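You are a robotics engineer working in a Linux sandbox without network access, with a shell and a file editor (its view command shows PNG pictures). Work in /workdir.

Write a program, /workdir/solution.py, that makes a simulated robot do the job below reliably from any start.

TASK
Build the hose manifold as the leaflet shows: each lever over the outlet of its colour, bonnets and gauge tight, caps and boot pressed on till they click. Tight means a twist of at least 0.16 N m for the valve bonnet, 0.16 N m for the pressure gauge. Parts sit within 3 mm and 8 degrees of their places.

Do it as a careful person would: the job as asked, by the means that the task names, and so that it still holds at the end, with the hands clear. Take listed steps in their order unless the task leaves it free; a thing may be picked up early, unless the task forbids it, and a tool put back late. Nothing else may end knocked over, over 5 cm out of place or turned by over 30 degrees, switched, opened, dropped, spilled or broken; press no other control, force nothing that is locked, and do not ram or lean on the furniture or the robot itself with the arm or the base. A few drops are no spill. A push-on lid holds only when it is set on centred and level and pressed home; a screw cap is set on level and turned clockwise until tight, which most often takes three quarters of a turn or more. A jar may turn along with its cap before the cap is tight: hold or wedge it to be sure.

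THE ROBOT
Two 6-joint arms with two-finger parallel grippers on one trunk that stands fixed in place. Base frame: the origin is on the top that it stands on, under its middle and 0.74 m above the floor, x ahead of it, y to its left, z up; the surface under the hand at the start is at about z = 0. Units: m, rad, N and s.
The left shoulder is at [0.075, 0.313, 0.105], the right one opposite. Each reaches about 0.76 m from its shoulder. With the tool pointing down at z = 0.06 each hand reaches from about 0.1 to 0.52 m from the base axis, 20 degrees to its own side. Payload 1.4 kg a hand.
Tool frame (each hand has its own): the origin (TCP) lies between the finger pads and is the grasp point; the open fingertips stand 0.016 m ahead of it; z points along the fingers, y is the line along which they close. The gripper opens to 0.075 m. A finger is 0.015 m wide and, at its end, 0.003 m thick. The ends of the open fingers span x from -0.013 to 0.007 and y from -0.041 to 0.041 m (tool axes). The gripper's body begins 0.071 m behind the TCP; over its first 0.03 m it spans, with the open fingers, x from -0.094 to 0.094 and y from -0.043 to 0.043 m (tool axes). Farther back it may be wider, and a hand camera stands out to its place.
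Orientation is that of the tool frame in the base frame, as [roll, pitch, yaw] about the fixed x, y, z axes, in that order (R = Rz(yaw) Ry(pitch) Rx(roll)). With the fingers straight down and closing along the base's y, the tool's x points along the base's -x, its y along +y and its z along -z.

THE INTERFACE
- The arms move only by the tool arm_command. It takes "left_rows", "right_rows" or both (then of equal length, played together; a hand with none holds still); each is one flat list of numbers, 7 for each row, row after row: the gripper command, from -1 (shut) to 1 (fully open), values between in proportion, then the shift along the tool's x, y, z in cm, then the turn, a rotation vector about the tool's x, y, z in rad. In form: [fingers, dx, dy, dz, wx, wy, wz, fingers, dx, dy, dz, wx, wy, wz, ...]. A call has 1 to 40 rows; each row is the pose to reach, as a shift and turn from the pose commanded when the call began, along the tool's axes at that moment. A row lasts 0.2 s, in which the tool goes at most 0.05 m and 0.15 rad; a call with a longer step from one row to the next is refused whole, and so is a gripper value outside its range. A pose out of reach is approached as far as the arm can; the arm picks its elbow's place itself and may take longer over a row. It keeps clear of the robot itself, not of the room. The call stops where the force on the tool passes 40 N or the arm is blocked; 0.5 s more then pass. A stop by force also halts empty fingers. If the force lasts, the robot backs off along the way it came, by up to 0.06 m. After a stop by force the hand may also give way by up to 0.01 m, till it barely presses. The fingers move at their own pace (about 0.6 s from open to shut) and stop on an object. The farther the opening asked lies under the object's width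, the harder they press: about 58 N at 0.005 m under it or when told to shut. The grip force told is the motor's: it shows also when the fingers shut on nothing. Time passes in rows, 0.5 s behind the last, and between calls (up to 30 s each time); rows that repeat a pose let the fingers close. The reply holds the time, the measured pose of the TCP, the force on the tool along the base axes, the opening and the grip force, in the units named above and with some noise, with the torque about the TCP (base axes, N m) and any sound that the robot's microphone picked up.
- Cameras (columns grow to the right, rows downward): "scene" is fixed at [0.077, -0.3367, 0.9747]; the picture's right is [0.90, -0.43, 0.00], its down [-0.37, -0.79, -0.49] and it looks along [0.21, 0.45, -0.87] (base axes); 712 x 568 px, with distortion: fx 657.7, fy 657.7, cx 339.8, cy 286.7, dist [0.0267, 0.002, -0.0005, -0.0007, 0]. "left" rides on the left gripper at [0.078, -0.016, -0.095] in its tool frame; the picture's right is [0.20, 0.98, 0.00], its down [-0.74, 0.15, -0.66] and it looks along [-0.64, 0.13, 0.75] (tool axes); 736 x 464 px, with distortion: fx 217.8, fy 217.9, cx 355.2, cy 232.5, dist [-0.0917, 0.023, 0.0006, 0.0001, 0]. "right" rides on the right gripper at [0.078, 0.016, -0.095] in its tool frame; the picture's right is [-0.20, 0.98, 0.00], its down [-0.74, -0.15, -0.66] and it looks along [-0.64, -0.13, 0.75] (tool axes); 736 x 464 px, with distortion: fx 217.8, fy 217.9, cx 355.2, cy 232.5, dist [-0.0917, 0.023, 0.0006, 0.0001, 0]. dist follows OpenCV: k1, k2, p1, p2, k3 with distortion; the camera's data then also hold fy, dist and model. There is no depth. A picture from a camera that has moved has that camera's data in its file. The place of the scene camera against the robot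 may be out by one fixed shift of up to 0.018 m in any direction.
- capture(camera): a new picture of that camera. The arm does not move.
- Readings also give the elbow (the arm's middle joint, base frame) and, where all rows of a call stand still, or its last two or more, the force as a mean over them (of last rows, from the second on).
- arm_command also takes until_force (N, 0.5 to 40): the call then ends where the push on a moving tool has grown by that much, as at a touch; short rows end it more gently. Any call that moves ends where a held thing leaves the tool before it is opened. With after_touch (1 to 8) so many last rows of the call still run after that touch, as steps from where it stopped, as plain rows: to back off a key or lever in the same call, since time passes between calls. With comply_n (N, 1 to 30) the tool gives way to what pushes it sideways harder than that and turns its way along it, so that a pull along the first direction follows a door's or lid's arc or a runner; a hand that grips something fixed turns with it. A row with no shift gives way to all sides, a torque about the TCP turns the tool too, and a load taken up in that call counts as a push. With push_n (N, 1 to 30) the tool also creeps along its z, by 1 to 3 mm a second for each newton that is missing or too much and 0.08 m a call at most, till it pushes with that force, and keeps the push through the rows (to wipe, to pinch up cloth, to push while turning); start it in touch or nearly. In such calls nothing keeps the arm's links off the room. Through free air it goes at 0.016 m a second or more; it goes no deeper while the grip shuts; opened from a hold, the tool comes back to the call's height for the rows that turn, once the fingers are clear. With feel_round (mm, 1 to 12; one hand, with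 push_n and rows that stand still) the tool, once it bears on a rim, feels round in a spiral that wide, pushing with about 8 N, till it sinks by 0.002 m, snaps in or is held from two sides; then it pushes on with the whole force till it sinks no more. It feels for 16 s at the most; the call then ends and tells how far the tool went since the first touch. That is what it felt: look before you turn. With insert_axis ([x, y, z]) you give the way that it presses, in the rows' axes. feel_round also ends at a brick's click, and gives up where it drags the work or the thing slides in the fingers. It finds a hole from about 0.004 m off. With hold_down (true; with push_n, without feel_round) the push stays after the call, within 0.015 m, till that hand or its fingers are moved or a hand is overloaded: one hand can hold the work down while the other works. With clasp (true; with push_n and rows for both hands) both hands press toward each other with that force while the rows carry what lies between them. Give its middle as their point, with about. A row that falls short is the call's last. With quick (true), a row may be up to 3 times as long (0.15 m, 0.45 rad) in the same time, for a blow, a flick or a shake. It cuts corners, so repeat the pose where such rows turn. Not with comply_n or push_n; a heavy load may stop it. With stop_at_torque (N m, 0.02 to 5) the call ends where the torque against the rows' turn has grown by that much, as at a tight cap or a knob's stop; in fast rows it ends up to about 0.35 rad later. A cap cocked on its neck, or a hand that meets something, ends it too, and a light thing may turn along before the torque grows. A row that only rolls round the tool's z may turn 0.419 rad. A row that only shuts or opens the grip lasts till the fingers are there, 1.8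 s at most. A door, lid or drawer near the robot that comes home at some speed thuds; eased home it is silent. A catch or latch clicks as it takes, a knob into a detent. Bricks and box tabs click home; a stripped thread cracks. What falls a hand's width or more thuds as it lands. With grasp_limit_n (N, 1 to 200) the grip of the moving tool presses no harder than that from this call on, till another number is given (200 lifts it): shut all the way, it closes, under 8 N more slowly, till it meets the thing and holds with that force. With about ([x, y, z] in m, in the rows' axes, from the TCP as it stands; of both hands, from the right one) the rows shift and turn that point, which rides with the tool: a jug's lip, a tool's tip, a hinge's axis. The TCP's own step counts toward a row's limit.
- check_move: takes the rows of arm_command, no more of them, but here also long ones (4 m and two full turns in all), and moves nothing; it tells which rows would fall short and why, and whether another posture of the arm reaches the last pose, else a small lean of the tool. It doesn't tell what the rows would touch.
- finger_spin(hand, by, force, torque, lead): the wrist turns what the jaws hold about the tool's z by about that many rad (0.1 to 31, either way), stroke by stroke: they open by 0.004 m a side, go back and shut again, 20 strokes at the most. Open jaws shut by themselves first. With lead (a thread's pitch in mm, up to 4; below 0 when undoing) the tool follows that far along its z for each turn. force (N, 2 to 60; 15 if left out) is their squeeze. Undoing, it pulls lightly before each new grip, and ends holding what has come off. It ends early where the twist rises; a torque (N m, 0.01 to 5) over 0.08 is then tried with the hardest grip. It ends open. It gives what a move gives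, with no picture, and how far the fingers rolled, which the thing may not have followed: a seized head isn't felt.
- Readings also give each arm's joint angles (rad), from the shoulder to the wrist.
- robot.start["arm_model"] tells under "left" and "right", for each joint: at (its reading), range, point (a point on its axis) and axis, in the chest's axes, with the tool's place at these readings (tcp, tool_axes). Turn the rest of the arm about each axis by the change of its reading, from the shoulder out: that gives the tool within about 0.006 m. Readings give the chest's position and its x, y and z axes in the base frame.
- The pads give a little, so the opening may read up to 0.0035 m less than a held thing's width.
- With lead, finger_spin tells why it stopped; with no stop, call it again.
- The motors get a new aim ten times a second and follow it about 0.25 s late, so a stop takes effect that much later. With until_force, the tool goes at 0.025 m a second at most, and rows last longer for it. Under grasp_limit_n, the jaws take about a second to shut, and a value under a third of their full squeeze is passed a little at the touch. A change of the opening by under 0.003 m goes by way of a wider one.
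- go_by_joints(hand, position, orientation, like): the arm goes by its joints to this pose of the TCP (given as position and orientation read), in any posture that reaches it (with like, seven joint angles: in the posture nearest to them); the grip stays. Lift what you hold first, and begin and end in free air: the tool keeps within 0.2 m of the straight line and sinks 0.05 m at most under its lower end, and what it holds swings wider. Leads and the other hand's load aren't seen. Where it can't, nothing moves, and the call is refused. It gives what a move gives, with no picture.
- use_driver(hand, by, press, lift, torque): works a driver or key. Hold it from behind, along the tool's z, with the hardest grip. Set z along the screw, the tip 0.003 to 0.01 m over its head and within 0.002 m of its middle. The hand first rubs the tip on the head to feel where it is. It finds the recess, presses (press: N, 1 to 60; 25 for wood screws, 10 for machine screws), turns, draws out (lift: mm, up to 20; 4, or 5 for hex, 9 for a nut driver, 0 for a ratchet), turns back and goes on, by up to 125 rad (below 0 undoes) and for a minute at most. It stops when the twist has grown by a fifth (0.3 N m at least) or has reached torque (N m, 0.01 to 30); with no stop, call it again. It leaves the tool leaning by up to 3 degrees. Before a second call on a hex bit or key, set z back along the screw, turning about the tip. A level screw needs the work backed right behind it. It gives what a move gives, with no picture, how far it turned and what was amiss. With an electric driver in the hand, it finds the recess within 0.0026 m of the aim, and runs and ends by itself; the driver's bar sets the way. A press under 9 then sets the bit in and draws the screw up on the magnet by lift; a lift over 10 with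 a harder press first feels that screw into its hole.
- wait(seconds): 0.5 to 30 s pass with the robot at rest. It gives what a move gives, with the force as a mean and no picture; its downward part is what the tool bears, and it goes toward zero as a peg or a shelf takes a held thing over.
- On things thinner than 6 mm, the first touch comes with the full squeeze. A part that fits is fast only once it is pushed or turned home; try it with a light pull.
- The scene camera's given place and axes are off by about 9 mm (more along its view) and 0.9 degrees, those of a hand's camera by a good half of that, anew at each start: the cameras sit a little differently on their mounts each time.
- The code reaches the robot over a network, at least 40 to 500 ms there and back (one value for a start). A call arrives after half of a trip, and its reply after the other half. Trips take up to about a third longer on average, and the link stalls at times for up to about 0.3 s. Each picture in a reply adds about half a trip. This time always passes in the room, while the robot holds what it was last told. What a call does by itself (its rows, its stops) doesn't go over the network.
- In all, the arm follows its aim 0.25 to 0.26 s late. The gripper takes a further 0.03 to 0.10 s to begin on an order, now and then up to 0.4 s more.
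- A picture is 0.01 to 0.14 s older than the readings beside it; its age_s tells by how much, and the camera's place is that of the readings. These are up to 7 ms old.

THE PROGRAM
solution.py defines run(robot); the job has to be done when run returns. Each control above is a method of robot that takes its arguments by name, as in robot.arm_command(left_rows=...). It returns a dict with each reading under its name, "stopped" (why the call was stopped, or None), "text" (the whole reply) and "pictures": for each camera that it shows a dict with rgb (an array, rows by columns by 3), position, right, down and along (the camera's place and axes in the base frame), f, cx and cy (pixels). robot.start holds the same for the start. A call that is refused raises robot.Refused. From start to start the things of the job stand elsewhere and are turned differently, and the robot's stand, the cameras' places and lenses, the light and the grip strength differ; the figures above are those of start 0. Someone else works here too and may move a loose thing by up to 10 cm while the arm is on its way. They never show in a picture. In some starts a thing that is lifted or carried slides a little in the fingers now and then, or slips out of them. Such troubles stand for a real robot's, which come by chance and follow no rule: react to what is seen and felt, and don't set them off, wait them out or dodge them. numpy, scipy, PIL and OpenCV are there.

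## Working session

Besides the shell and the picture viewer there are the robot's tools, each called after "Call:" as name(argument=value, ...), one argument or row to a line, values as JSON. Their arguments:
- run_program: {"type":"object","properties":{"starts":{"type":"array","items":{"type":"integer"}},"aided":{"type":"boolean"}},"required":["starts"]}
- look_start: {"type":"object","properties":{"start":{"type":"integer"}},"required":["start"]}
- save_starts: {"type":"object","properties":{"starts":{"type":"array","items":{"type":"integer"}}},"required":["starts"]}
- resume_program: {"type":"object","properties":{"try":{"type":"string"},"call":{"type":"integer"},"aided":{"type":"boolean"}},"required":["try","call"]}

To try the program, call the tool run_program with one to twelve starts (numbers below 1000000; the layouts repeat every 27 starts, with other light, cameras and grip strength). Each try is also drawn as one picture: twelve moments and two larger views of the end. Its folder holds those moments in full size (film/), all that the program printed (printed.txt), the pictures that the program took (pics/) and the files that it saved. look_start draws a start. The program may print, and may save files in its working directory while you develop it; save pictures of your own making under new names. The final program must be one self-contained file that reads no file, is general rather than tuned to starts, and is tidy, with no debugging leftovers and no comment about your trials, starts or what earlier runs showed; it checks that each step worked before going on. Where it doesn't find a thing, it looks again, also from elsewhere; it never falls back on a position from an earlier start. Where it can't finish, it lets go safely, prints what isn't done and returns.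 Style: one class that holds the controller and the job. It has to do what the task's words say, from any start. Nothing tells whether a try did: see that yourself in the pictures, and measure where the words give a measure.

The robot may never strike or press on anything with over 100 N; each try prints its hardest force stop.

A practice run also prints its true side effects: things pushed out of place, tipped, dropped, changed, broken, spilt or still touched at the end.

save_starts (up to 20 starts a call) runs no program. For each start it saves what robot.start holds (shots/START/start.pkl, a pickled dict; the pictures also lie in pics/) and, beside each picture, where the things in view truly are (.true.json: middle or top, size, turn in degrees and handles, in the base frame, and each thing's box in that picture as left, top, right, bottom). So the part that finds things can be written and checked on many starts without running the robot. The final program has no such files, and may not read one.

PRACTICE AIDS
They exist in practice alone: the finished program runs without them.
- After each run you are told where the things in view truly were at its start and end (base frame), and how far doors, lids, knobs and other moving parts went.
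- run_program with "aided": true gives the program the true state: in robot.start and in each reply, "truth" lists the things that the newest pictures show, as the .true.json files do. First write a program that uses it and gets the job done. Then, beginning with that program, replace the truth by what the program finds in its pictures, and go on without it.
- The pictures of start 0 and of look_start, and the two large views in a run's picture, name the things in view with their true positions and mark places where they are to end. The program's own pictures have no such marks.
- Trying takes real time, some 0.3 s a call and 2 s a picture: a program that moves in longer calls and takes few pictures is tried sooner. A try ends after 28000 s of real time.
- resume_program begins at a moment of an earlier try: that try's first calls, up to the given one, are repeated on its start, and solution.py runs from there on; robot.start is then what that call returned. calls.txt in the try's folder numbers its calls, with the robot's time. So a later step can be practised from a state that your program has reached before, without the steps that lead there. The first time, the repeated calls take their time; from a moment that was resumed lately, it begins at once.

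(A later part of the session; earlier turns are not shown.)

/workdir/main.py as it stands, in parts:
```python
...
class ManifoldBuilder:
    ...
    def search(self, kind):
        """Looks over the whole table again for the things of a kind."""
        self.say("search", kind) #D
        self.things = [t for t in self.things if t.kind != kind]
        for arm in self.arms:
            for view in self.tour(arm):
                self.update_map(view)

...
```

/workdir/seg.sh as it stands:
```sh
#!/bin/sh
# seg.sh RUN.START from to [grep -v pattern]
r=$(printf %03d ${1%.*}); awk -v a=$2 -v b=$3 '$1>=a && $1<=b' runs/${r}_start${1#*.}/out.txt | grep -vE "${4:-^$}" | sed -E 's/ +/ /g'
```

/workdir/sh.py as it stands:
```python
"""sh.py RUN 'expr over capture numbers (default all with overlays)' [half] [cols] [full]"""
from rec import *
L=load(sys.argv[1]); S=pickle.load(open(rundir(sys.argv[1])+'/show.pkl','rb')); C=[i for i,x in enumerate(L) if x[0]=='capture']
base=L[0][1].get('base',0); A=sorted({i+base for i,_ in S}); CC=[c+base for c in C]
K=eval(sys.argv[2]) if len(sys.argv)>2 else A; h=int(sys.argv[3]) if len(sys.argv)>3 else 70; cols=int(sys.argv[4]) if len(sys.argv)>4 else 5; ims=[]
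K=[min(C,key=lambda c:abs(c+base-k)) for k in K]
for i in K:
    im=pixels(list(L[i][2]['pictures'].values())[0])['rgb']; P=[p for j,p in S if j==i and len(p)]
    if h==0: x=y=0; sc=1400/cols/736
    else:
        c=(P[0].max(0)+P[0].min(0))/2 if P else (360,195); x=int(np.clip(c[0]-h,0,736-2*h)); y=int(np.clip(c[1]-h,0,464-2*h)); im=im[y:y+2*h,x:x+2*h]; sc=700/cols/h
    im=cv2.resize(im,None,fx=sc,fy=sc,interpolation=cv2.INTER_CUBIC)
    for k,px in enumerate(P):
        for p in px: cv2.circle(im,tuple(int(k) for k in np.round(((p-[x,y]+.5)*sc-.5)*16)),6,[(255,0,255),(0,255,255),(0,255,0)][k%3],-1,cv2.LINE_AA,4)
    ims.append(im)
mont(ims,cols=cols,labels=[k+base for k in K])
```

```bash
cd /workdir && python - <<'EOF'
import re,glob,collections
D=collections.defaultdict(list)
for f in sorted(glob.glob('runs/031_*/out.txt')):
    k=f.split('start')[1].split('/')[0]; L=open(f).read().split('\n'); last=None; n=0
    for i,l in enumerate(L):
        m=re.match(r'(\d+)\s+CHECK (.*?) (-?\d\.\d\d) \[(.*?)\]',l)
        if m:
            st=re.search(r'station (\S+)',L[i-1])[1]
            D[m[2].split()[-1]].append(f"{k}:{m[1]} s{st} {m[3]} z{m[4].split()[2]}"+('F' if 'fast' in l else ''))
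for k,v in D.items():
    if k!='gauge': print(k,' | '.join(x for x in v if float(x.split()[2])>0.1))
EOF
./seg.sh 31.1 1344 1440 "steer|lift"; ./seg.sh 31.3 1193 1320 "steer|lift"
```

```text
plug 0:83 s0.79 0.60 z-1.5 | 0:115 s0.66 0.54 z-0.0 | 0:265 s0.77 0.67 z-1.1 | 1:72 s0.66 0.68 z-0.8 | 1:105 s0.81 0.62 z-1.3 | 2:91 s0.82 0.55 z0.8 | 2:114 s0.71 0.66 z-1.4 | 2:143 s0.64 0.58 z-1.2 | 3:168 s0.65 0.69 z-0.2 | 3:191 s0.82 0.65 z-1.5 | 3:216 s0.73 0.60 z0.0 | 5:75 s0.80 0.61 z-0.9 | 5:95 s0.87 0.67 z-1.2 | 5:129 s0.76 0.62 z-0.1 | 6:82 s0.60 0.49 z-0.3 | 6:106 s0.74 0.67 z-2.0
ring 0:331 s0.61 0.71 z-0.4 | 0:367 s0.66 0.73 z0.0 | 0:396 s0.64 0.66 z0.2 | 1:522 s0.62 0.72 z-0.6 | 1:555 s0.60 0.58 z0.5 | 2:176 s0.62 0.72 z-0.1 | 2:222 s0.66 0.69 z-1.8 | 2:256 s0.50 0.73 z-0.8 | 3:250 s0.55 0.69 z-0.6 | 3:284 s0.77 0.73 z-0.6 | 3:315 s0.50 0.64 z-0.0 | 5:186 s0.68 0.77 z-0.2 | 5:235 s0.71 0.71 z-0.4 | 5:342 s0.65 0.58 z-0.1 | 6:521 s0.33 0.18 z22.0 | 6:695 s0.63 0.30 z14.4 | 6:706 s0.57 0.28 z13.4 | 6:715 s0.64 0.29 z14.2 | 6:726 s0.57 0.31 z13.7 | 6:738 s0.54 0.26 z14.2 | 6:749 s0.61 0.29 z14.7 | 6:907 s0.46 0.64 z-0.7
bonnet 0:483 s0.71 0.71 z0.4F | 0:603 s0.67 0.80 z-0.7F | 0:693 s0.64 0.69 z0.7F | 1:637 s0.72 0.68 z0.4F | 1:750 s0.72 0.65 z-0.1F | 2:335 s0.73 0.64 z-0.3F | 2:411 s0.70 0.65 z-0.2F | 2:578 s0.55 0.64 z0.2F | 3:424 s0.64 0.63 z-0.9F | 3:506 s0.61 0.61 z-0.8F | 3:591 s0.56 0.46 z0.2F | 5:424 s0.70 0.71 z1.2F | 5:514 s0.73 0.73 z0.9F | 5:644 s0.72 0.77 z-0.3F | 6:1016 s0.68 0.73 z-0.3F
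collar 1:1139 s0.81 0.38 z-0.2 | 1:1166 s0.77 0.60 z-1.3 | 2:988 s0.71 0.39 z1.2 | 2:1021 s0.61 0.33 z-1.4 | 2:1081 s0.61 0.48 z-1.6 | 3:1193 s0.58 0.40 z-1.9 | 3:1222 s0.50 0.21 z-1.7 | 3:1397 s0.61 0.18 z-1.7 | 3:1559 s0.64 0.18 z-0.9 | 3:1727 s0.59 0.15 z-0.9 | 3:1893 s0.55 0.20 z-1.8 | 3:2046 s0.55 0.15 z-0.1 | 3:2208 s0.58 0.16 z-1.4 | 5:1091 s0.74 0.38 z-0.1 | 5:1202 s0.79 0.22 z-0.9 | 5:1254 s0.77 0.22 z-0.7 | 5:1306 s0.78 0.26 z-0.8
lever 1:1223 s0.72 0.55 z-2.1 | 1:1298 s0.74 0.54 z-2.0 | 2:1161 s0.69 0.49 z-1.0 | 2:1242 s0.61 0.41 z-0.2 | 2:1301 s0.66 0.56 z-1.6
cap 1:1344 s0.68 0.41 z-0.5F | 2:1323 s0.59 0.35 z0.4F
boot 3:998 s0.93 0.24 z-1.6F | 3:1050 s0.56 0.62 z-3.2 | 3:1115 s0.91 0.30 z-1.9F
1344 station 0.68 [0.1 0.2 -0.0]
1344 CHECK cap 0.41 [0.1 0.2 -0.5] heading 0.0 fast 0.41 0.41
1344 TRUTH cap [0.47, -0.257, 0.007] 74 0 [0.0, 0.013]
1344 == checkpoint cap_blue
1344 ===== cap yellow t=3383 real=4376
1344 pick cap left [222.8 -273.8 4.8] yaw 0 tilt 29 skew 0 room 3 direct
1346 look1 [1.2 -3.2 0.0] 0.96
1346 no room
1346 pick cap right [464.8 -258.1 4.8] yaw 0 tilt 11 skew 0 room 54 relay
1350 look1 [1.3 -0.1 0.0] 0.97
1352 look2 [-1.1 0.5 0.0] 0.89 depth z -5.0
1356 touch 0.007887 0.004215 [466.0 -257.0 2.9]
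1357 touch 0.007887 0.0002303 [466.0 -256.7 2.7]
1358 TOUCH right 1.9 r 0.41 [-2.7 -1.1 0.2]
1359 width 0.0178 [3.0 0.0 1.0]
1361 held 0.59 [1.6 0.1 0.1] axis [-6.5 0.0]
1361 put down cap [220.0 20.0 0.0] 15
1363 held 0.82 [1.6 0.1 0.1] axis [-1.3 18.1]
1365 touch 0.00671 0.000265 [218.7 14.9 7.4]
1368 pick cap left [217.6 16.2 4.8] yaw 0 tilt 11 skew 0 room 46 direct
1371 look1 [2.5 -2.2 0.0] 0.96
1373 look2 [0.7 -1.1 0.0] 0.90 depth z 0.4
1377 touch 0.006191 0.003739 [220.7 11.2 5.5]
1378 touch 0.006191 0.0002244 [221.0 11.5 5.3]
1379 TOUCH left 4.1 r 0.33 [-3.0 4.4 0.1]
1383 touch 0.006104 0.005293 [218.5 15.5 8.2]
1384 touch 0.006104 0.002898 [218.3 16.5 5.3]
1385 touch 0.006104 0.0001442 [218.2 16.4 5.2]
1386 TOUCH left 4.2 r 0.33 [-0.0 -0.3 0.3]
1387 width 0.0179 [0.0 0.0 1.5]
1389 held 0.67 [-1.3 0.2 0.6] axis [1.9 2.9]
1391 held 0.62 [-1.3 0.1 0.6] axis [5.6 -8.3]
1391 station 0.47 [0.2 0.5 -0.0]
1393 held 0.63 [-1.3 0.0 0.6] axis [20.4 3.1]
1393 station 0.45 [0.2 0.7 -0.0]
1398 >> heard: snap
1398 peck cap 120 0 (0, 0) [-0.8 -0.7 -7.1] lag [25.7]
1401 station 0.52 [-0.9 -0.8 -0.0]
1401 CHECK cap -0.03 [-0.2 -0.6 0.0] heading 0.0 fast -0.03 -0.03
1401 TRUTH cap [0.393, 0.191, 0.118] 65 0 [0.111, 0.124]
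1401 pick cap left [222.9 -273.7 4.8] yaw 0 tilt 29 skew 0 room 3 direct
1403 look1 [1.2 -3.2 0.0] 0.96
1403 no room
1403 pick cap right [224.1 -276.9 4.8] yaw -45 tilt 11 skew 0 room 24 relay
1407 look1 [-0.2 1.3 0.0] 0.94
1409 look2 [0.2 1.8 0.0] 0.91 depth z -3.4
1413 touch 0.003068 0.002668 [227.3 -273.9 5.3]
1414 touch 0.003068 0.001047 [226.5 -273.6 4.3]
1415 TOUCH right 2.9 r 0.16 [-4.6 1.6 0.3]
1418 touch 0.003021 0.002448 [224.7 -271.4 9.1]
1419 touch 0.003021 0.002555 [223.1 -271.6 6.6]
1420 touch 0.003021 0.002303 [221.6 -271.6 4.3]
1421 touch 0.003021 0.0003038 [221.4 -271.4 4.0]
1422 TOUCH right 3.1 r 0.16 [0.4 -0.3 0.5]
1423 width 0.0181 [-0.4 0.0 1.3]
1425 held 0.70 [-1.4 0.3 0.7] axis [-4.7 5.9]
1425 put down cap [220.0 20.0 0.0] 15
1427 held 0.70 [-1.5 0.5 0.6] axis [-0.1 16.9]
1429 touch 0.006731 0.0003228 [218.4 16.5 7.6]
1432 pick cap left [220.3 15.6 4.8] yaw 0 tilt 11 skew 0 room 44 direct
1435 look1 [2.6 -1.7 0.0] 0.95
1437 look2 [0.7 -0.8 -0.0] 0.92 depth z 0.5
1440 touch 0.006201 0.002069 [224.1 11.7 5.1]
1193 station 0.58 [0.8 -0.0 -0.0]
1193 CHECK collar 0.40 [0.1 -0.3 -1.9] heading 0.0 0.40 0.39 0.14 0.01 0.00
1193 TRUTH collar [0.414, 0.104, 0.088] 26 0 [0.084, 0.093]
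1193 == checkpoint collar_blue
1193 ===== collar yellow t=2376 real=3826
1193 pick collar left [240.5 190.6 4.5] yaw -15 tilt 11 skew 0 room 12 direct
1195 look1 [0.3 -0.7 0.0] 0.89
1197 look2 [-0.2 0.2 0.0] 0.72 depth z -3.5
1200 touch 0.003779 0.005674 [241.6 190.3 2.8]
1201 touch 0.003779 0.001374 [241.0 190.8 1.4]
1202 TOUCH left 0.1 r 0.21 [-0.6 -0.6 0.4]
1203 width 0.0253 [0.2 0.0 1.3]
1205 held 0.37 [0.1 0.9 1.2] axis [-4.1 8.8]
1207 held 0.40 [-0.3 0.8 0.9] axis [-8.1 13.0]
1207 station 0.59 [-1.8 -1.2 -0.0]
1213 held 0.52 [0.0 1.2 1.0] axis [13.1 -0.8]
1213 station 0.60 [-0.2 -1.2 -0.0]
1216 peck collar 111 0 (0, 0) [0.6 0.7 -9.6] lag [19.9]
1217 held 0.53 [0.3 1.1 1.3] axis [59.1 -0.7]
1217 station 0.64 [0.3 1.2 -0.0]
1219 peck collar 90 0 (0, 0) [-0.1 0.6 -7.0] lag [27.9]
1222 station 0.50 [0.2 0.3 -0.0]
1222 CHECK collar 0.21 [0.4 -0.1 -1.7] heading 0.0 0.21 0.20 0.03 0.01 -0.04
1222 TRUTH collar [0.414, 0.199, 0.088] -3 0 [0.084, 0.093]
1222 search collar
1269 pick collar right [501.3 -238.6 4.5] yaw 0 tilt 11 skew 0 room 37 relay
1271 look1 [0.5 1.2 0.0] 0.86
1273 look2 [-1.9 1.2 0.0] 0.59 depth z -8.1
1276 touch 0.008736 0.007976 [499.8 -237.3 1.1]
1277 touch 0.008736 0.001659 [499.1 -236.9 -0.5]
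1278 TOUCH right -1.3 r 0.45 [1.9 0.8 0.3]
1279 width 0.0257 [-1.7 0.0 1.8]
1281 held 0.31 [-2.4 0.5 1.5] axis [10.1 5.9]
1281 put down collar [240.0 20.0 0.0] 0
1283 held 0.17 [-1.5 -0.1 1.9] axis [8.0 1.9]
1285 touch 0.007101 0.002245 [237.8 20.2 4.4]
1288 pick collar left [239.0 18.6 4.5] yaw 0 tilt 11 skew 0 room 50 direct
1291 look1 [1.4 -1.6 0.0] 0.86
1293 look2 [0.4 0.3 0.0] 0.67 depth z -1.9
1297 touch 0.006255 0.005932 [241.2 16.7 3.9]
1298 touch 0.006255 0.0002069 [241.2 16.6 3.7]
1299 TOUCH left 2.4 r 0.33 [-2.0 2.4 0.2]
1303 touch 0.006221 0.006438 [240.1 18.4 3.7]
1304 touch 0.006221 0.0002731 [240.0 18.4 3.4]
1305 TOUCH left 2.3 r 0.33 [-0.8 0.6 0.2]
1306 width 0.0257 [1.1 0.0 1.3]
1308 held 0.38 [0.8 0.3 1.2] axis [-2.0 5.4]
1310 held 0.45 [0.6 0.5 0.9] axis [-16.2 -3.8]
1310 station 0.48 [-0.8 -1.5 -0.0]
1315 held 0.45 [1.3 0.7 1.3] axis [31.9 -0.3]
1315 station 0.57 [0.1 0.0 -0.0]
1320 peck collar 111 0 (0, 0) [0.6 0.6 -9.3] lag [20.5]
```

```bash
cd /workdir && python sh.py 31.1 '[1344,1401,1139,1205,1391]' 80 5; cp v/a.png v/p1.png; python sh.py 31.3 '[1222,998,869,1281,1283]' 80 5; cp v/a.png v/p2.png; python sh.py 31.6 '[521,590,695,82,1016]' 80 5; cp v/a.png v/p3.png; python -c "
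import cv2,numpy as np
cv2.imwrite('v/a.png',np.vstack([cv2.imread(f'v/p{i}.png') for i in (1,2,3)]))"; ./seg.sh 31.6 470 530; ./seg.sh 31.6 560 720 "steer|lift"
```

```text
470 station 0.72 [-0.3 0.0 -0.0]
470 CHECK plug 0.00 [-0.1 0.1 33.6] heading 0.0 -0.01 -0.01 -0.00 -0.01 0.00 0.00 -0.00
470 TRUTH plug [0.455, 0.255, 0.068] -16 0 [0.016, 0.12]
470 FAILED plug blue the plug could not be mounted
470 ===== ring green t=1132 real=1169
470 pick ring left [520.0 490.8 14.0] yaw 0 tilt 17 skew 0 room 26 direct
472 look1 [1.9 0.3 -0.0] 0.69
474 look2 failed
476 look1 [1.8 -0.5 0.0] 0.69
478 look2 failed
478 look2 [-0.0 -0.0 0.0] 0.69 depth z -1.4
482 steer 4 [-0.5 -0.6 0.7]
483 touch 0.009874 0.004214 [523.0 490.9 4.7]
484 touch 0.009874 0.0003498 [522.7 491.5 4.3]
485 TOUCH left 2.9 r 0.50 [-3.0 -2.3 0.1]
489 steer 4 [-0.2 0.1 1.0]
490 touch 0.009822 0.007168 [519.9 489.6 4.4]
491 touch 0.009822 0.0005066 [519.8 489.7 3.9]
492 TOUCH left 2.8 r 0.50 [-0.3 -0.2 0.2]
493 width 0.0308 [1.0 0.0 2.3]
495 held 0.42 [1.6 0.5 3.1] axis [34.4 2.3]
497 held 0.59 [1.5 0.3 3.0] axis [5.0 -2.5]
497 station 0.33 [4.1 -1.2 0.0]
499 steer 2 [-0.7 -0.4 1.2]
501 lift 0.00403 -0.0002144
502 held 0.47 [1.6 1.0 3.0] axis [11.0 -17.3]
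502 station 0.64 [1.7 -1.1 0.0]
508 steer 6 [0.2 -0.1 -0.1]
509 peck ring 111 0 (0, 0) [-2.1 -0.1 -8.5] lag [32.9]
510 held 0.52 [1.5 0.7 3.0] axis [21.4 -13.5]
510 station 0.56 [-2.0 -1.1 -0.0]
517 steer 7 [-0.2 0.4 0.5]
518 peck ring 90 0 (0, 0) [-0.3 -0.5 -10.6] lag [20.9]
521 station 0.33 [0.6 0.8 -0.0]
521 CHECK ring 0.18 [0.1 0.4 22.0] heading 0.0 0.05 0.05 0.18 0.18 0.03 -0.04 -0.08
521 TRUTH ring [0.551, 0.25, 0.071] -11 0 [0.064, 0.078]
521 search ring
568 pick ring left [441.4 372.2 14.0] yaw -105 tilt 23 skew 0 room 12 direct
571 look1 [0.1 -1.3 0.0] 0.67
573 look2 [1.8 3.7 -0.0] 0.56 depth z -1.7
576 touch 0.007655 0.005502 [444.4 374.1 4.5]
577 touch 0.007655 0.0004521 [444.6 374.3 4.0]
578 TOUCH left 1.5 r 0.39 [-1.3 2.5 0.1]
579 width 0.0304 [3.6 0.0 2.3]
581 held 0.40 [2.7 0.7 1.8] axis [5.8 -38.9]
583 held 0.64 [2.8 0.6 1.8] axis [-12.4 -1.7]
583 station 0.53 [0.1 0.6 -0.0]
588 held 0.62 [2.8 0.7 1.8] axis [16.5 -2.6]
588 station 0.54 [0.7 0.4 -0.0]
593 peck ring 111 0 (0, 0) [0.1 -0.2 -1.3] lag [42.0]
595 held 0.57 [2.7 0.9 1.7] axis [18.3 3.5]
595 station 0.53 [0.3 -0.3 0.0]
600 peck ring 111 1 (0, 0) [2.0 0.3 -1.0] lag [32.9]
607 peck ring 111 2 (1, 0) [1.7 0.1 -1.0] lag [37.8]
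616 peck ring 111 3 (-1, 0) [-0.0 0.2 -1.5] lag [34.0]
625 peck ring 111 4 (2, 0) [1.8 0.4 -0.9] lag [38.1]
627 held 0.69 [2.8 0.6 1.9] axis [22.9 -9.0]
627 station 0.45 [0.2 -0.2 0.0]
635 peck ring 111 5 (-2, 0) [-1.3 0.4 -2.3] lag [34.0]
644 peck ring 111 6 (0.5, 0.8) [1.1 0.7 -1.0] lag [39.5]
653 peck ring 111 7 (0.5, -0.8) [1.0 -1.0 -1.0] lag [31.1]
662 peck ring 111 8 (-1, 0.8) [-1.0 0.3 -2.1] lag [27.0]
667 peck ring 111 9 (-1, -0.8) [-0.4 -0.6 -1.4] lag [39.9]
676 peck ring 111 10 (3, 0) [1.0 -0.4 -0.9] lag [31.8]
683 peck ring 111 11 (-3, 0) [-3.6 0.4 -13.6] lag [14.9]
684 held 0.47 [2.6 0.6 1.7] axis [132.3 -19.0]
684 station 0.44 [-1.3 -0.1 -0.0]
692 peck ring 90 0 (0, 0) [-2.9 1.0 -8.4] lag [25.1]
695 station 0.63 [3.8 -0.8 0.0]
695 CHECK ring 0.30 [-0.2 -0.1 14.4] heading 0.0 -0.03 0.29 0.30 0.08 -0.03 -0.08 -0.09
695 TRUTH ring [0.551, 0.25, 0.085] 2 0 [0.078, 0.092]
702 width 0.0304 [1.0 -0.0 2.8]
703 held 0.67 [2.9 0.3 3.9] axis [14.2 -11.0]
706 station 0.57 [-3.5 0.6 -0.0]
706 CHECK ring 0.28 [0.2 -0.3 13.4] heading 0.0 0.06 0.27 0.28 0.05 -0.05 -0.13 -0.07
706 TRUTH ring [0.551, 0.25, 0.085] 2 0 [0.078, 0.092]
711 width 0.0304 [0.9 -0.0 2.9]
712 held 0.73 [1.0 0.6 1.2] axis [19.0 -0.7]
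715 station 0.64 [2.8 -0.4 0.0]
715 CHECK ring 0.29 [-0.1 0.1 14.2] heading 0.0 0.01 0.28 0.29 0.05 0.04 -0.13 -0.08
715 TRUTH ring [0.551, 0.25, 0.085] 2 0 [0.078, 0.092]
```

View /workdir/v/a.png

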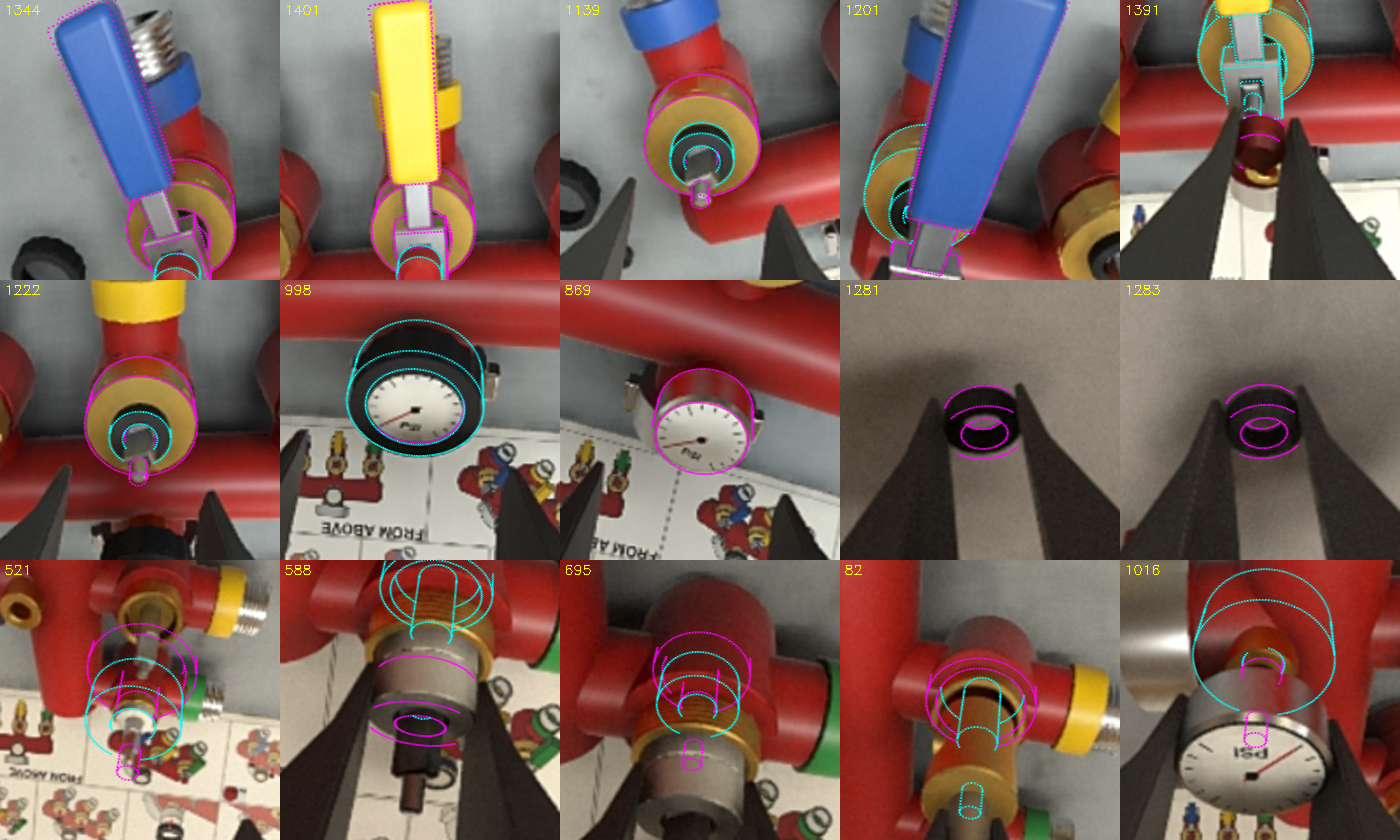

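```bash
cd /workdir && ./seg.sh 31.1 105 270 "steer|station|CHECK|TRUTH"|tail -n +3; echo; ./seg.sh 31.6 106 170 "steer|station|CHECK|TRUTH"|tail -n +3; echo; ./seg.sh 31.0 115 265 "steer|station|lift|peck"|tail -n +4; echo; ./seg.sh 31.2 411 500 "steer|station|lift|stroke"|tail -n +4; echo;  ./seg.sh 31.5 235 342 "steer|station|lift|stroke|touch"|tail -n +4
```

```text
105 pick plug left [647.6 537.4 23.8] yaw 0 tilt 44 skew 0 room 11 relay
107 look1 [9.9 1.9 -0.0] 0.46
109 look2 [-13.5 -7.0 0.0] 0.72 depth z -4.7
117 width 0 [40.0 0.1 47.0]
118 TROUBLE the fingers did not get hold of the plug
122 pick plug left [649.6 537.2 23.8] yaw 0 tilt 44 skew 0 room 10 relay
124 look1 [9.0 17.5 0.0] 0.54
124 search plug
171 pick plug left [652.8 551.1 23.8] yaw 0 tilt 44 skew 0 room 6 relay
174 look1 [-0.5 -1.6 0.0] 0.80
176 look2 [-1.6 -2.3 0.0] 0.72 depth z -4.9
182 width 0.0123 [42.0 0.7 46.3]
183 TROUBLE the plug slipped out of the fingers
188 search plug
235 pick plug left [655.4 550.0 23.8] yaw 0 tilt 44 skew 0 room 5 relay
237 TROUBLE the arm was stopped on its way
242 pick plug left [655.4 550.0 23.8] yaw 0 tilt 44 skew 0 room 5 relay
244 not seen
244 search plug

106 search plug
153 TROUBLE no plug is within reach
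158 search plug

115 ===== plug green t=238 real=324
115 pick plug left [594.7 504.5 23.8] yaw 0 tilt 29 skew 0 room 5 direct
117 look1 [-0.4 -3.3 0.0] 0.81
119 look2 [-1.6 -1.1 0.0] 0.74 depth z -7.9
122 width 0 [27.1 0.4 55.1]
123 TROUBLE the fingers did not get hold of the plug
127 CHECK plug 0.05 [-0.4 0.0 8.3] heading 0.0 0.03 0.04 0.05 0.04 0.03 0.03 0.03
127 TRUTH plug [0.446, 0.173, 0.068] -17 0 [0.016, 0.12]
127 pick plug left [594.2 502.4 23.8] yaw 0 tilt 29 skew 0 room 6 direct
129 look1 [0.9 -1.0 0.0] 0.83
131 look2 [-1.8 -1.4 0.0] 0.74 depth z -7.4
139 width 0 [22.5 0.3 54.2]
140 TROUBLE the fingers did not get hold of the plug
144 CHECK plug 0.07 [-0.4 -0.0 8.2] heading 0.0 0.05 0.06 0.07 0.04 0.03 0.02 0.03
144 TRUTH plug [0.446, 0.173, 0.068] -17 0 [0.016, 0.12]
144 pick plug left [594.5 501.9 23.8] yaw 0 tilt 29 skew 0 room 6 direct
146 look1 [0.4 0.8 0.0] 0.78
148 look2 [-1.3 -1.9 -0.0] 0.75 depth z -7.2
156 width 0.0122 [26.7 0.2 51.6]
158 held 0.33 [25.0 0.1 56.1] axis [-17.4 -10.3]
160 held 0.42 [27.2 0.1 51.8] axis [2.0 8.8]
164 held 0.40 [27.2 0.1 51.8] axis [0.6 5.1]
170 held 0.42 [28.5 0.5 52.2] axis [35.9 -0.5]
187 held 0.41 [28.1 0.3 52.1] axis [43.2 -0.9]
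229 TROUBLE the plug would not go on
230 put down plug [220.0 580.0 0.0] 0
232 held 0.40 [27.7 0.4 51.9] axis [25.3 10.5]
234 touch 0.006069 0.002765 [217.3 578.7 63.6]
235 touch 0.006069 0.0001563 [216.8 579.0 63.5]
241 CHECK plug 0.04 [-0.4 -0.0 8.3] heading 0.0 0.03 0.03 0.04 0.04 0.04 0.03 0.03
241 TRUTH plug [0.446, 0.173, 0.068] -17 0 [0.016, 0.12]
241 pick plug left [216.6 579.7 23.8] yaw 0 tilt 11 skew 0 room 72 direct
243 look1 [4.2 7.8 0.0] 0.89
245 look2 [-0.1 0.3 -0.0] 0.84 depth z -1.1
247 width 0.0134 [10.8 0.0 62.2]
249 held 0.84 [9.7 0.6 63.0] axis [4.8 2.1]
251 held 0.74 [9.8 0.6 63.1] axis [1.8 9.5]
254 held 0.76 [9.8 0.6 63.1] axis [-2.5 -0.1]
262 lowered [1.3 -0.3 17.1]
265 CHECK plug 0.67 [0.1 0.4 -1.1] heading 0.0 0.67 0.46 0.42 0.34 0.18 0.14 0.10
265 TRUTH plug [0.44, 0.267, 0.068] -150 0 [0.016, 0.12]
265 == checkpoint plug_green
265 ===== ring blue t=460 real=525
265 pick ring left [542.9 385.8 14.0] yaw 0 tilt 14 skew 0 room 22 direct

411 ===== bonnet green t=826 real=945
411 pick bonnet left [638.0 537.4 10.7] yaw 0 tilt 41 skew 0 room 17 relay
414 look1 [0.9 -1.5 0.0] 0.86
416 look2 [-2.7 -1.8 0.0] 0.78 depth z -2.6
419 width 0.0483 [6.9 0.1 8.2]
421 held 0.79 [4.9 0.7 14.0] axis [17.2 -25.2]
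421 put down bonnet [220.0 580.0 0.0] 0
422 >> stopped in row 8 (left hand): the held thing left the tool; the commanded pose is now the measured one
422 TROUBLE the bonnet slipped out of the fingers
428 CHECK bonnet 0.07 [-0.2 -0.2 -5.2] heading 0.0 0.07 0.05 0.04 0.02 0.01 0.00 0.00
428 TRUTH bonnet [0.428, 0.153, 0.073] -87 0 [0.062, 0.084]
428 search bonnet
475 pick bonnet left [631.1 530.1 10.7] yaw 0 tilt 38 skew 0 room 15 relay
478 look1 [1.1 -1.4 0.0] 0.82
480 look2 [-6.4 -3.6 0.0] 0.78 depth z -4.3
483 width 0.0473 [5.5 0.1 8.1]
485 held 0.52 [4.7 1.4 8.6] axis [12.6 12.0]
485 put down bonnet [220.0 580.0 0.0] 0
487 held 0.47 [4.6 1.6 8.5] axis [15.7 12.6]
489 touch 0.005866 0.003407 [218.0 577.9 15.3]
490 touch 0.005866 0.001753 [217.5 577.6 13.5]
493 pick bonnet left [216.7 580.0 10.7] yaw 0 tilt 11 skew 0 room 64 direct
495 look1 [6.5 9.0 -0.0] 0.93
497 look2 [1.3 -0.7 0.0] 0.80 depth z 1.0
500 width 0.0511 [1.3 0.1 10.9]

235 ===== ring green t=451 real=510
235 pick ring left [557.1 598.0 14.0] yaw 15 tilt 29 skew 0 room 11 direct
237 look1 [2.0 2.0 0.0] 0.56
239 look2 failed
241 look1 [1.6 0.7 -0.0] 0.59
243 look2 failed
243 look2 [-0.0 -0.0 0.0] 0.59 depth z 2.2
248 TOUCH left 5.3 r 0.58 [-5.1 -6.5 0.1]
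258 TOUCH left 5.4 r 0.58 [-0.2 0.9 0.3]
259 width 0 [1.4 0.0 3.8]
260 TROUBLE the fingers did not get hold of the ring
264 CHECK ring 0.01 [0.0 0.1 30.4] heading 0.0 0.00 0.00 0.00 0.01 0.01 -0.02 -0.01
264 TRUTH ring [0.4, 0.206, 0.071] -32 0 [0.064, 0.078]
264 pick ring left [558.0 598.3 14.0] yaw 0 tilt 29 skew 0 room 11 direct
266 not seen
266 pick ring left [529.8 570.4 14.0] yaw -15 tilt 23 skew 0 room 14 direct
268 not seen
268 pick ring left [617.7 560.5 14.0] yaw 0 tilt 38 skew 0 room 16 relay
270 look1 [-0.8 1.1 -0.0] 0.56
272 look2 failed
274 look1 [-0.3 2.7 0.0] 0.59
276 look2 failed
276 look2 [0.1 0.0 0.0] 0.59 depth z 1.3
282 TOUCH left 4.6 r 0.61 [-4.8 -2.9 -0.1]
288 TOUCH left 4.7 r 0.61 [-0.1 -0.7 0.1]
289 width 0.0304 [3.6 0.0 4.1]
291 held 0.63 [4.4 -0.2 4.9] axis [-4.7 6.9]
291 put down ring [180.0 600.0 0.0] 0
293 held 0.77 [4.5 0.6 4.9] axis [11.7 17.1]
298 pick ring left [177.3 597.0 14.0] yaw 0 tilt 11 skew 0 room 44 direct
300 look1 [1.9 2.0 0.0] 0.63
302 look2 failed
304 look1 [-0.3 0.3 0.0] 0.60
306 look2 [-0.4 2.3 -0.0] 0.44 depth z 1.4
309 TOUCH left 5.9 r 0.32 [-0.7 -7.9 0.0]
315 TOUCH left 5.9 r 0.32 [0.1 -0.6 0.3]
316 width 0.0306 [0.7 0.0 1.3]
318 held 0.43 [0.1 -0.2 1.1] axis [7.3 27.0]
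320 held 0.70 [0.2 1.0 1.0] axis [28.8 -4.4]
325 held 0.62 [0.3 1.1 1.1] axis [21.2 -8.7]
331 peck ring 111 0 (0, 0) [-1.2 0.1 -10.0] lag [15.7]
332 held 0.67 [0.3 1.0 1.1] axis [55.7 -15.7]
339 peck ring 90 0 (0, 0) [-2.2 0.5 -8.7] lag [20.0]
342 CHECK ring 0.58 [0.0 -0.3 -0.1] heading 0.0 0.58 0.57 0.42 0.11 0.03 -0.03 -0.02
342 TRUTH ring [0.401, 0.301, 0.071] 38 0 [0.064, 0.078]
342 == checkpoint ring_green
342 ===== bonnet blue t=642 real=642
342 pick bonnet left [271.8 387.9 10.7] yaw 0 tilt 11 skew 0 room 26 direct
```

```bash
cd /workdir && cat > tz.py <<'EOF'
import re,sys,glob,collections
for f in sorted(sum([glob.glob(f'runs/{int(a):03d}_*/out.txt') for a in sys.argv[1].split(',')],[])):
    k=f.split('start')[1].split('/')[0]; R=[]; 
    for l in open(f):
        m=re.match(r'\d+ pick (.*?) (left|right) \[(.*?)\] yaw (\S+) tilt (\S+)',l)
        if m:
            x,y,_=map(float,m[3].split()); r=((x-60)**2+(y-(300 if m[2]=='left' else -300))**2)**.5
            cur=dict(kind=m[1].split()[-1][:4],arm=m[2][0],r=r,tilt=m[5],ok=True)
        if 'look2 failed' in l: cur['ok']=False
        m=re.search(r'depth z (\S+)',l)
        if m: cur['d']=m[1] if cur['ok'] else '?'; R.append(cur)
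        m=re.search(r'TOUCH \w+ (\S+)',l)
        if m: cur['t']=m[1]
    for a in 'lr':
        S=sorted([c for c in R if c['arm']==a],key=lambda c:(c['kind'],c['r'])); seen=set(); out=[]
        for c in S:
            key=(c['kind'],round(c['r']/25))
            if key not in seen: seen.add(key); out.append(f"{c['kind']}{c['r']/10:.0f}:{c['d']}"+(f"/{c['t']}" if 't' in c else ''))
        if out: print(k,a,' '.join(out))
EOF
python tz.py 31
```

```text
0 l bonn19:-0.2 bonn41:-0.8 bonn49:-3.1 coll54:-2.9/2.2 gaug27:0.7 plug29:-1.3 plug32:-1.1 plug39:-1.7 plug57:-7.4 ring31:-1.1/1.3 ring46:-2.8/0.8 ring49:?/-1.5
1 l bonn30:1.0 bonn49:-2.7 cap32:-0.3/4.9 cap53:-0.8/3.6 coll24:-0.9/4.0 coll56:-3.7/-0.3 gaug11:-0.5 leve25:0.8/3.9 leve38:1.4/4.7 plug26:-0.8 plug63:-4.7 plug64:-4.9 ring39:-3.0/2.4 ring52:?/1.1
1 r cap17:-3.4/3.1 cap41:-5.0/1.9 leve49:-3.1/0.5
2 l bonn24:-0.9 bonn32:1.0 bonn45:-2.5 bonn62:-4.3 cap32:-1.9/2.8 cap44:-2.3/3.1 coll33:-0.8/4.0 coll40:-2.4/3.1 coll50:-4.5/0.7 gaug34:3.0 leve26:0.1/4.0 leve26:-2.1/3.5 plug27:-1.8 plug34:-2.6 ring27:-1.2/3.7 ring36:-2.3/2.0 ring46:-3.6/0.6
2 r cap15:-5.5/3.6 coll54:-11.8/-4.9 leve31:-0.9/2.3 leve42:-6.9/-1.8 leve45:-5.2/-0.6
3 l bonn29:1.9 bonn41:-2.1 bonn54:-4.4 boot32:3.0 boot38:3.3 coll21:-3.5/0.1 coll32:-0.2/3.7 coll46:-2.9/1.3 gaug22:? plug13:-3.0 plug15:-2.3 plug32:-2.5 plug53:-1.4 ring36:?/-0.2 ring50:-5.3/0.3 ring58:?/-1.6
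3 r coll45:-8.1/-1.3
5 l bonn23:1.4 bonn28:2.1 bonn50:2.8 coll36:-1.1/2.2 coll38:0.1/3.7 plug40:-0.8 plug45:-0.4 plug51:-0.4 ring32:?/5.9 ring58:?/5.4 ring62:?/4.7
5 r coll23:-2.3/3.7
6 l bonn48:2.5 gaug19:3.1 plug13:-1.2 plug36:0.0 ring32:?/7.6 ring39:-1.7/1.5 ring50:?/2.8 ring66:?/3.1
```

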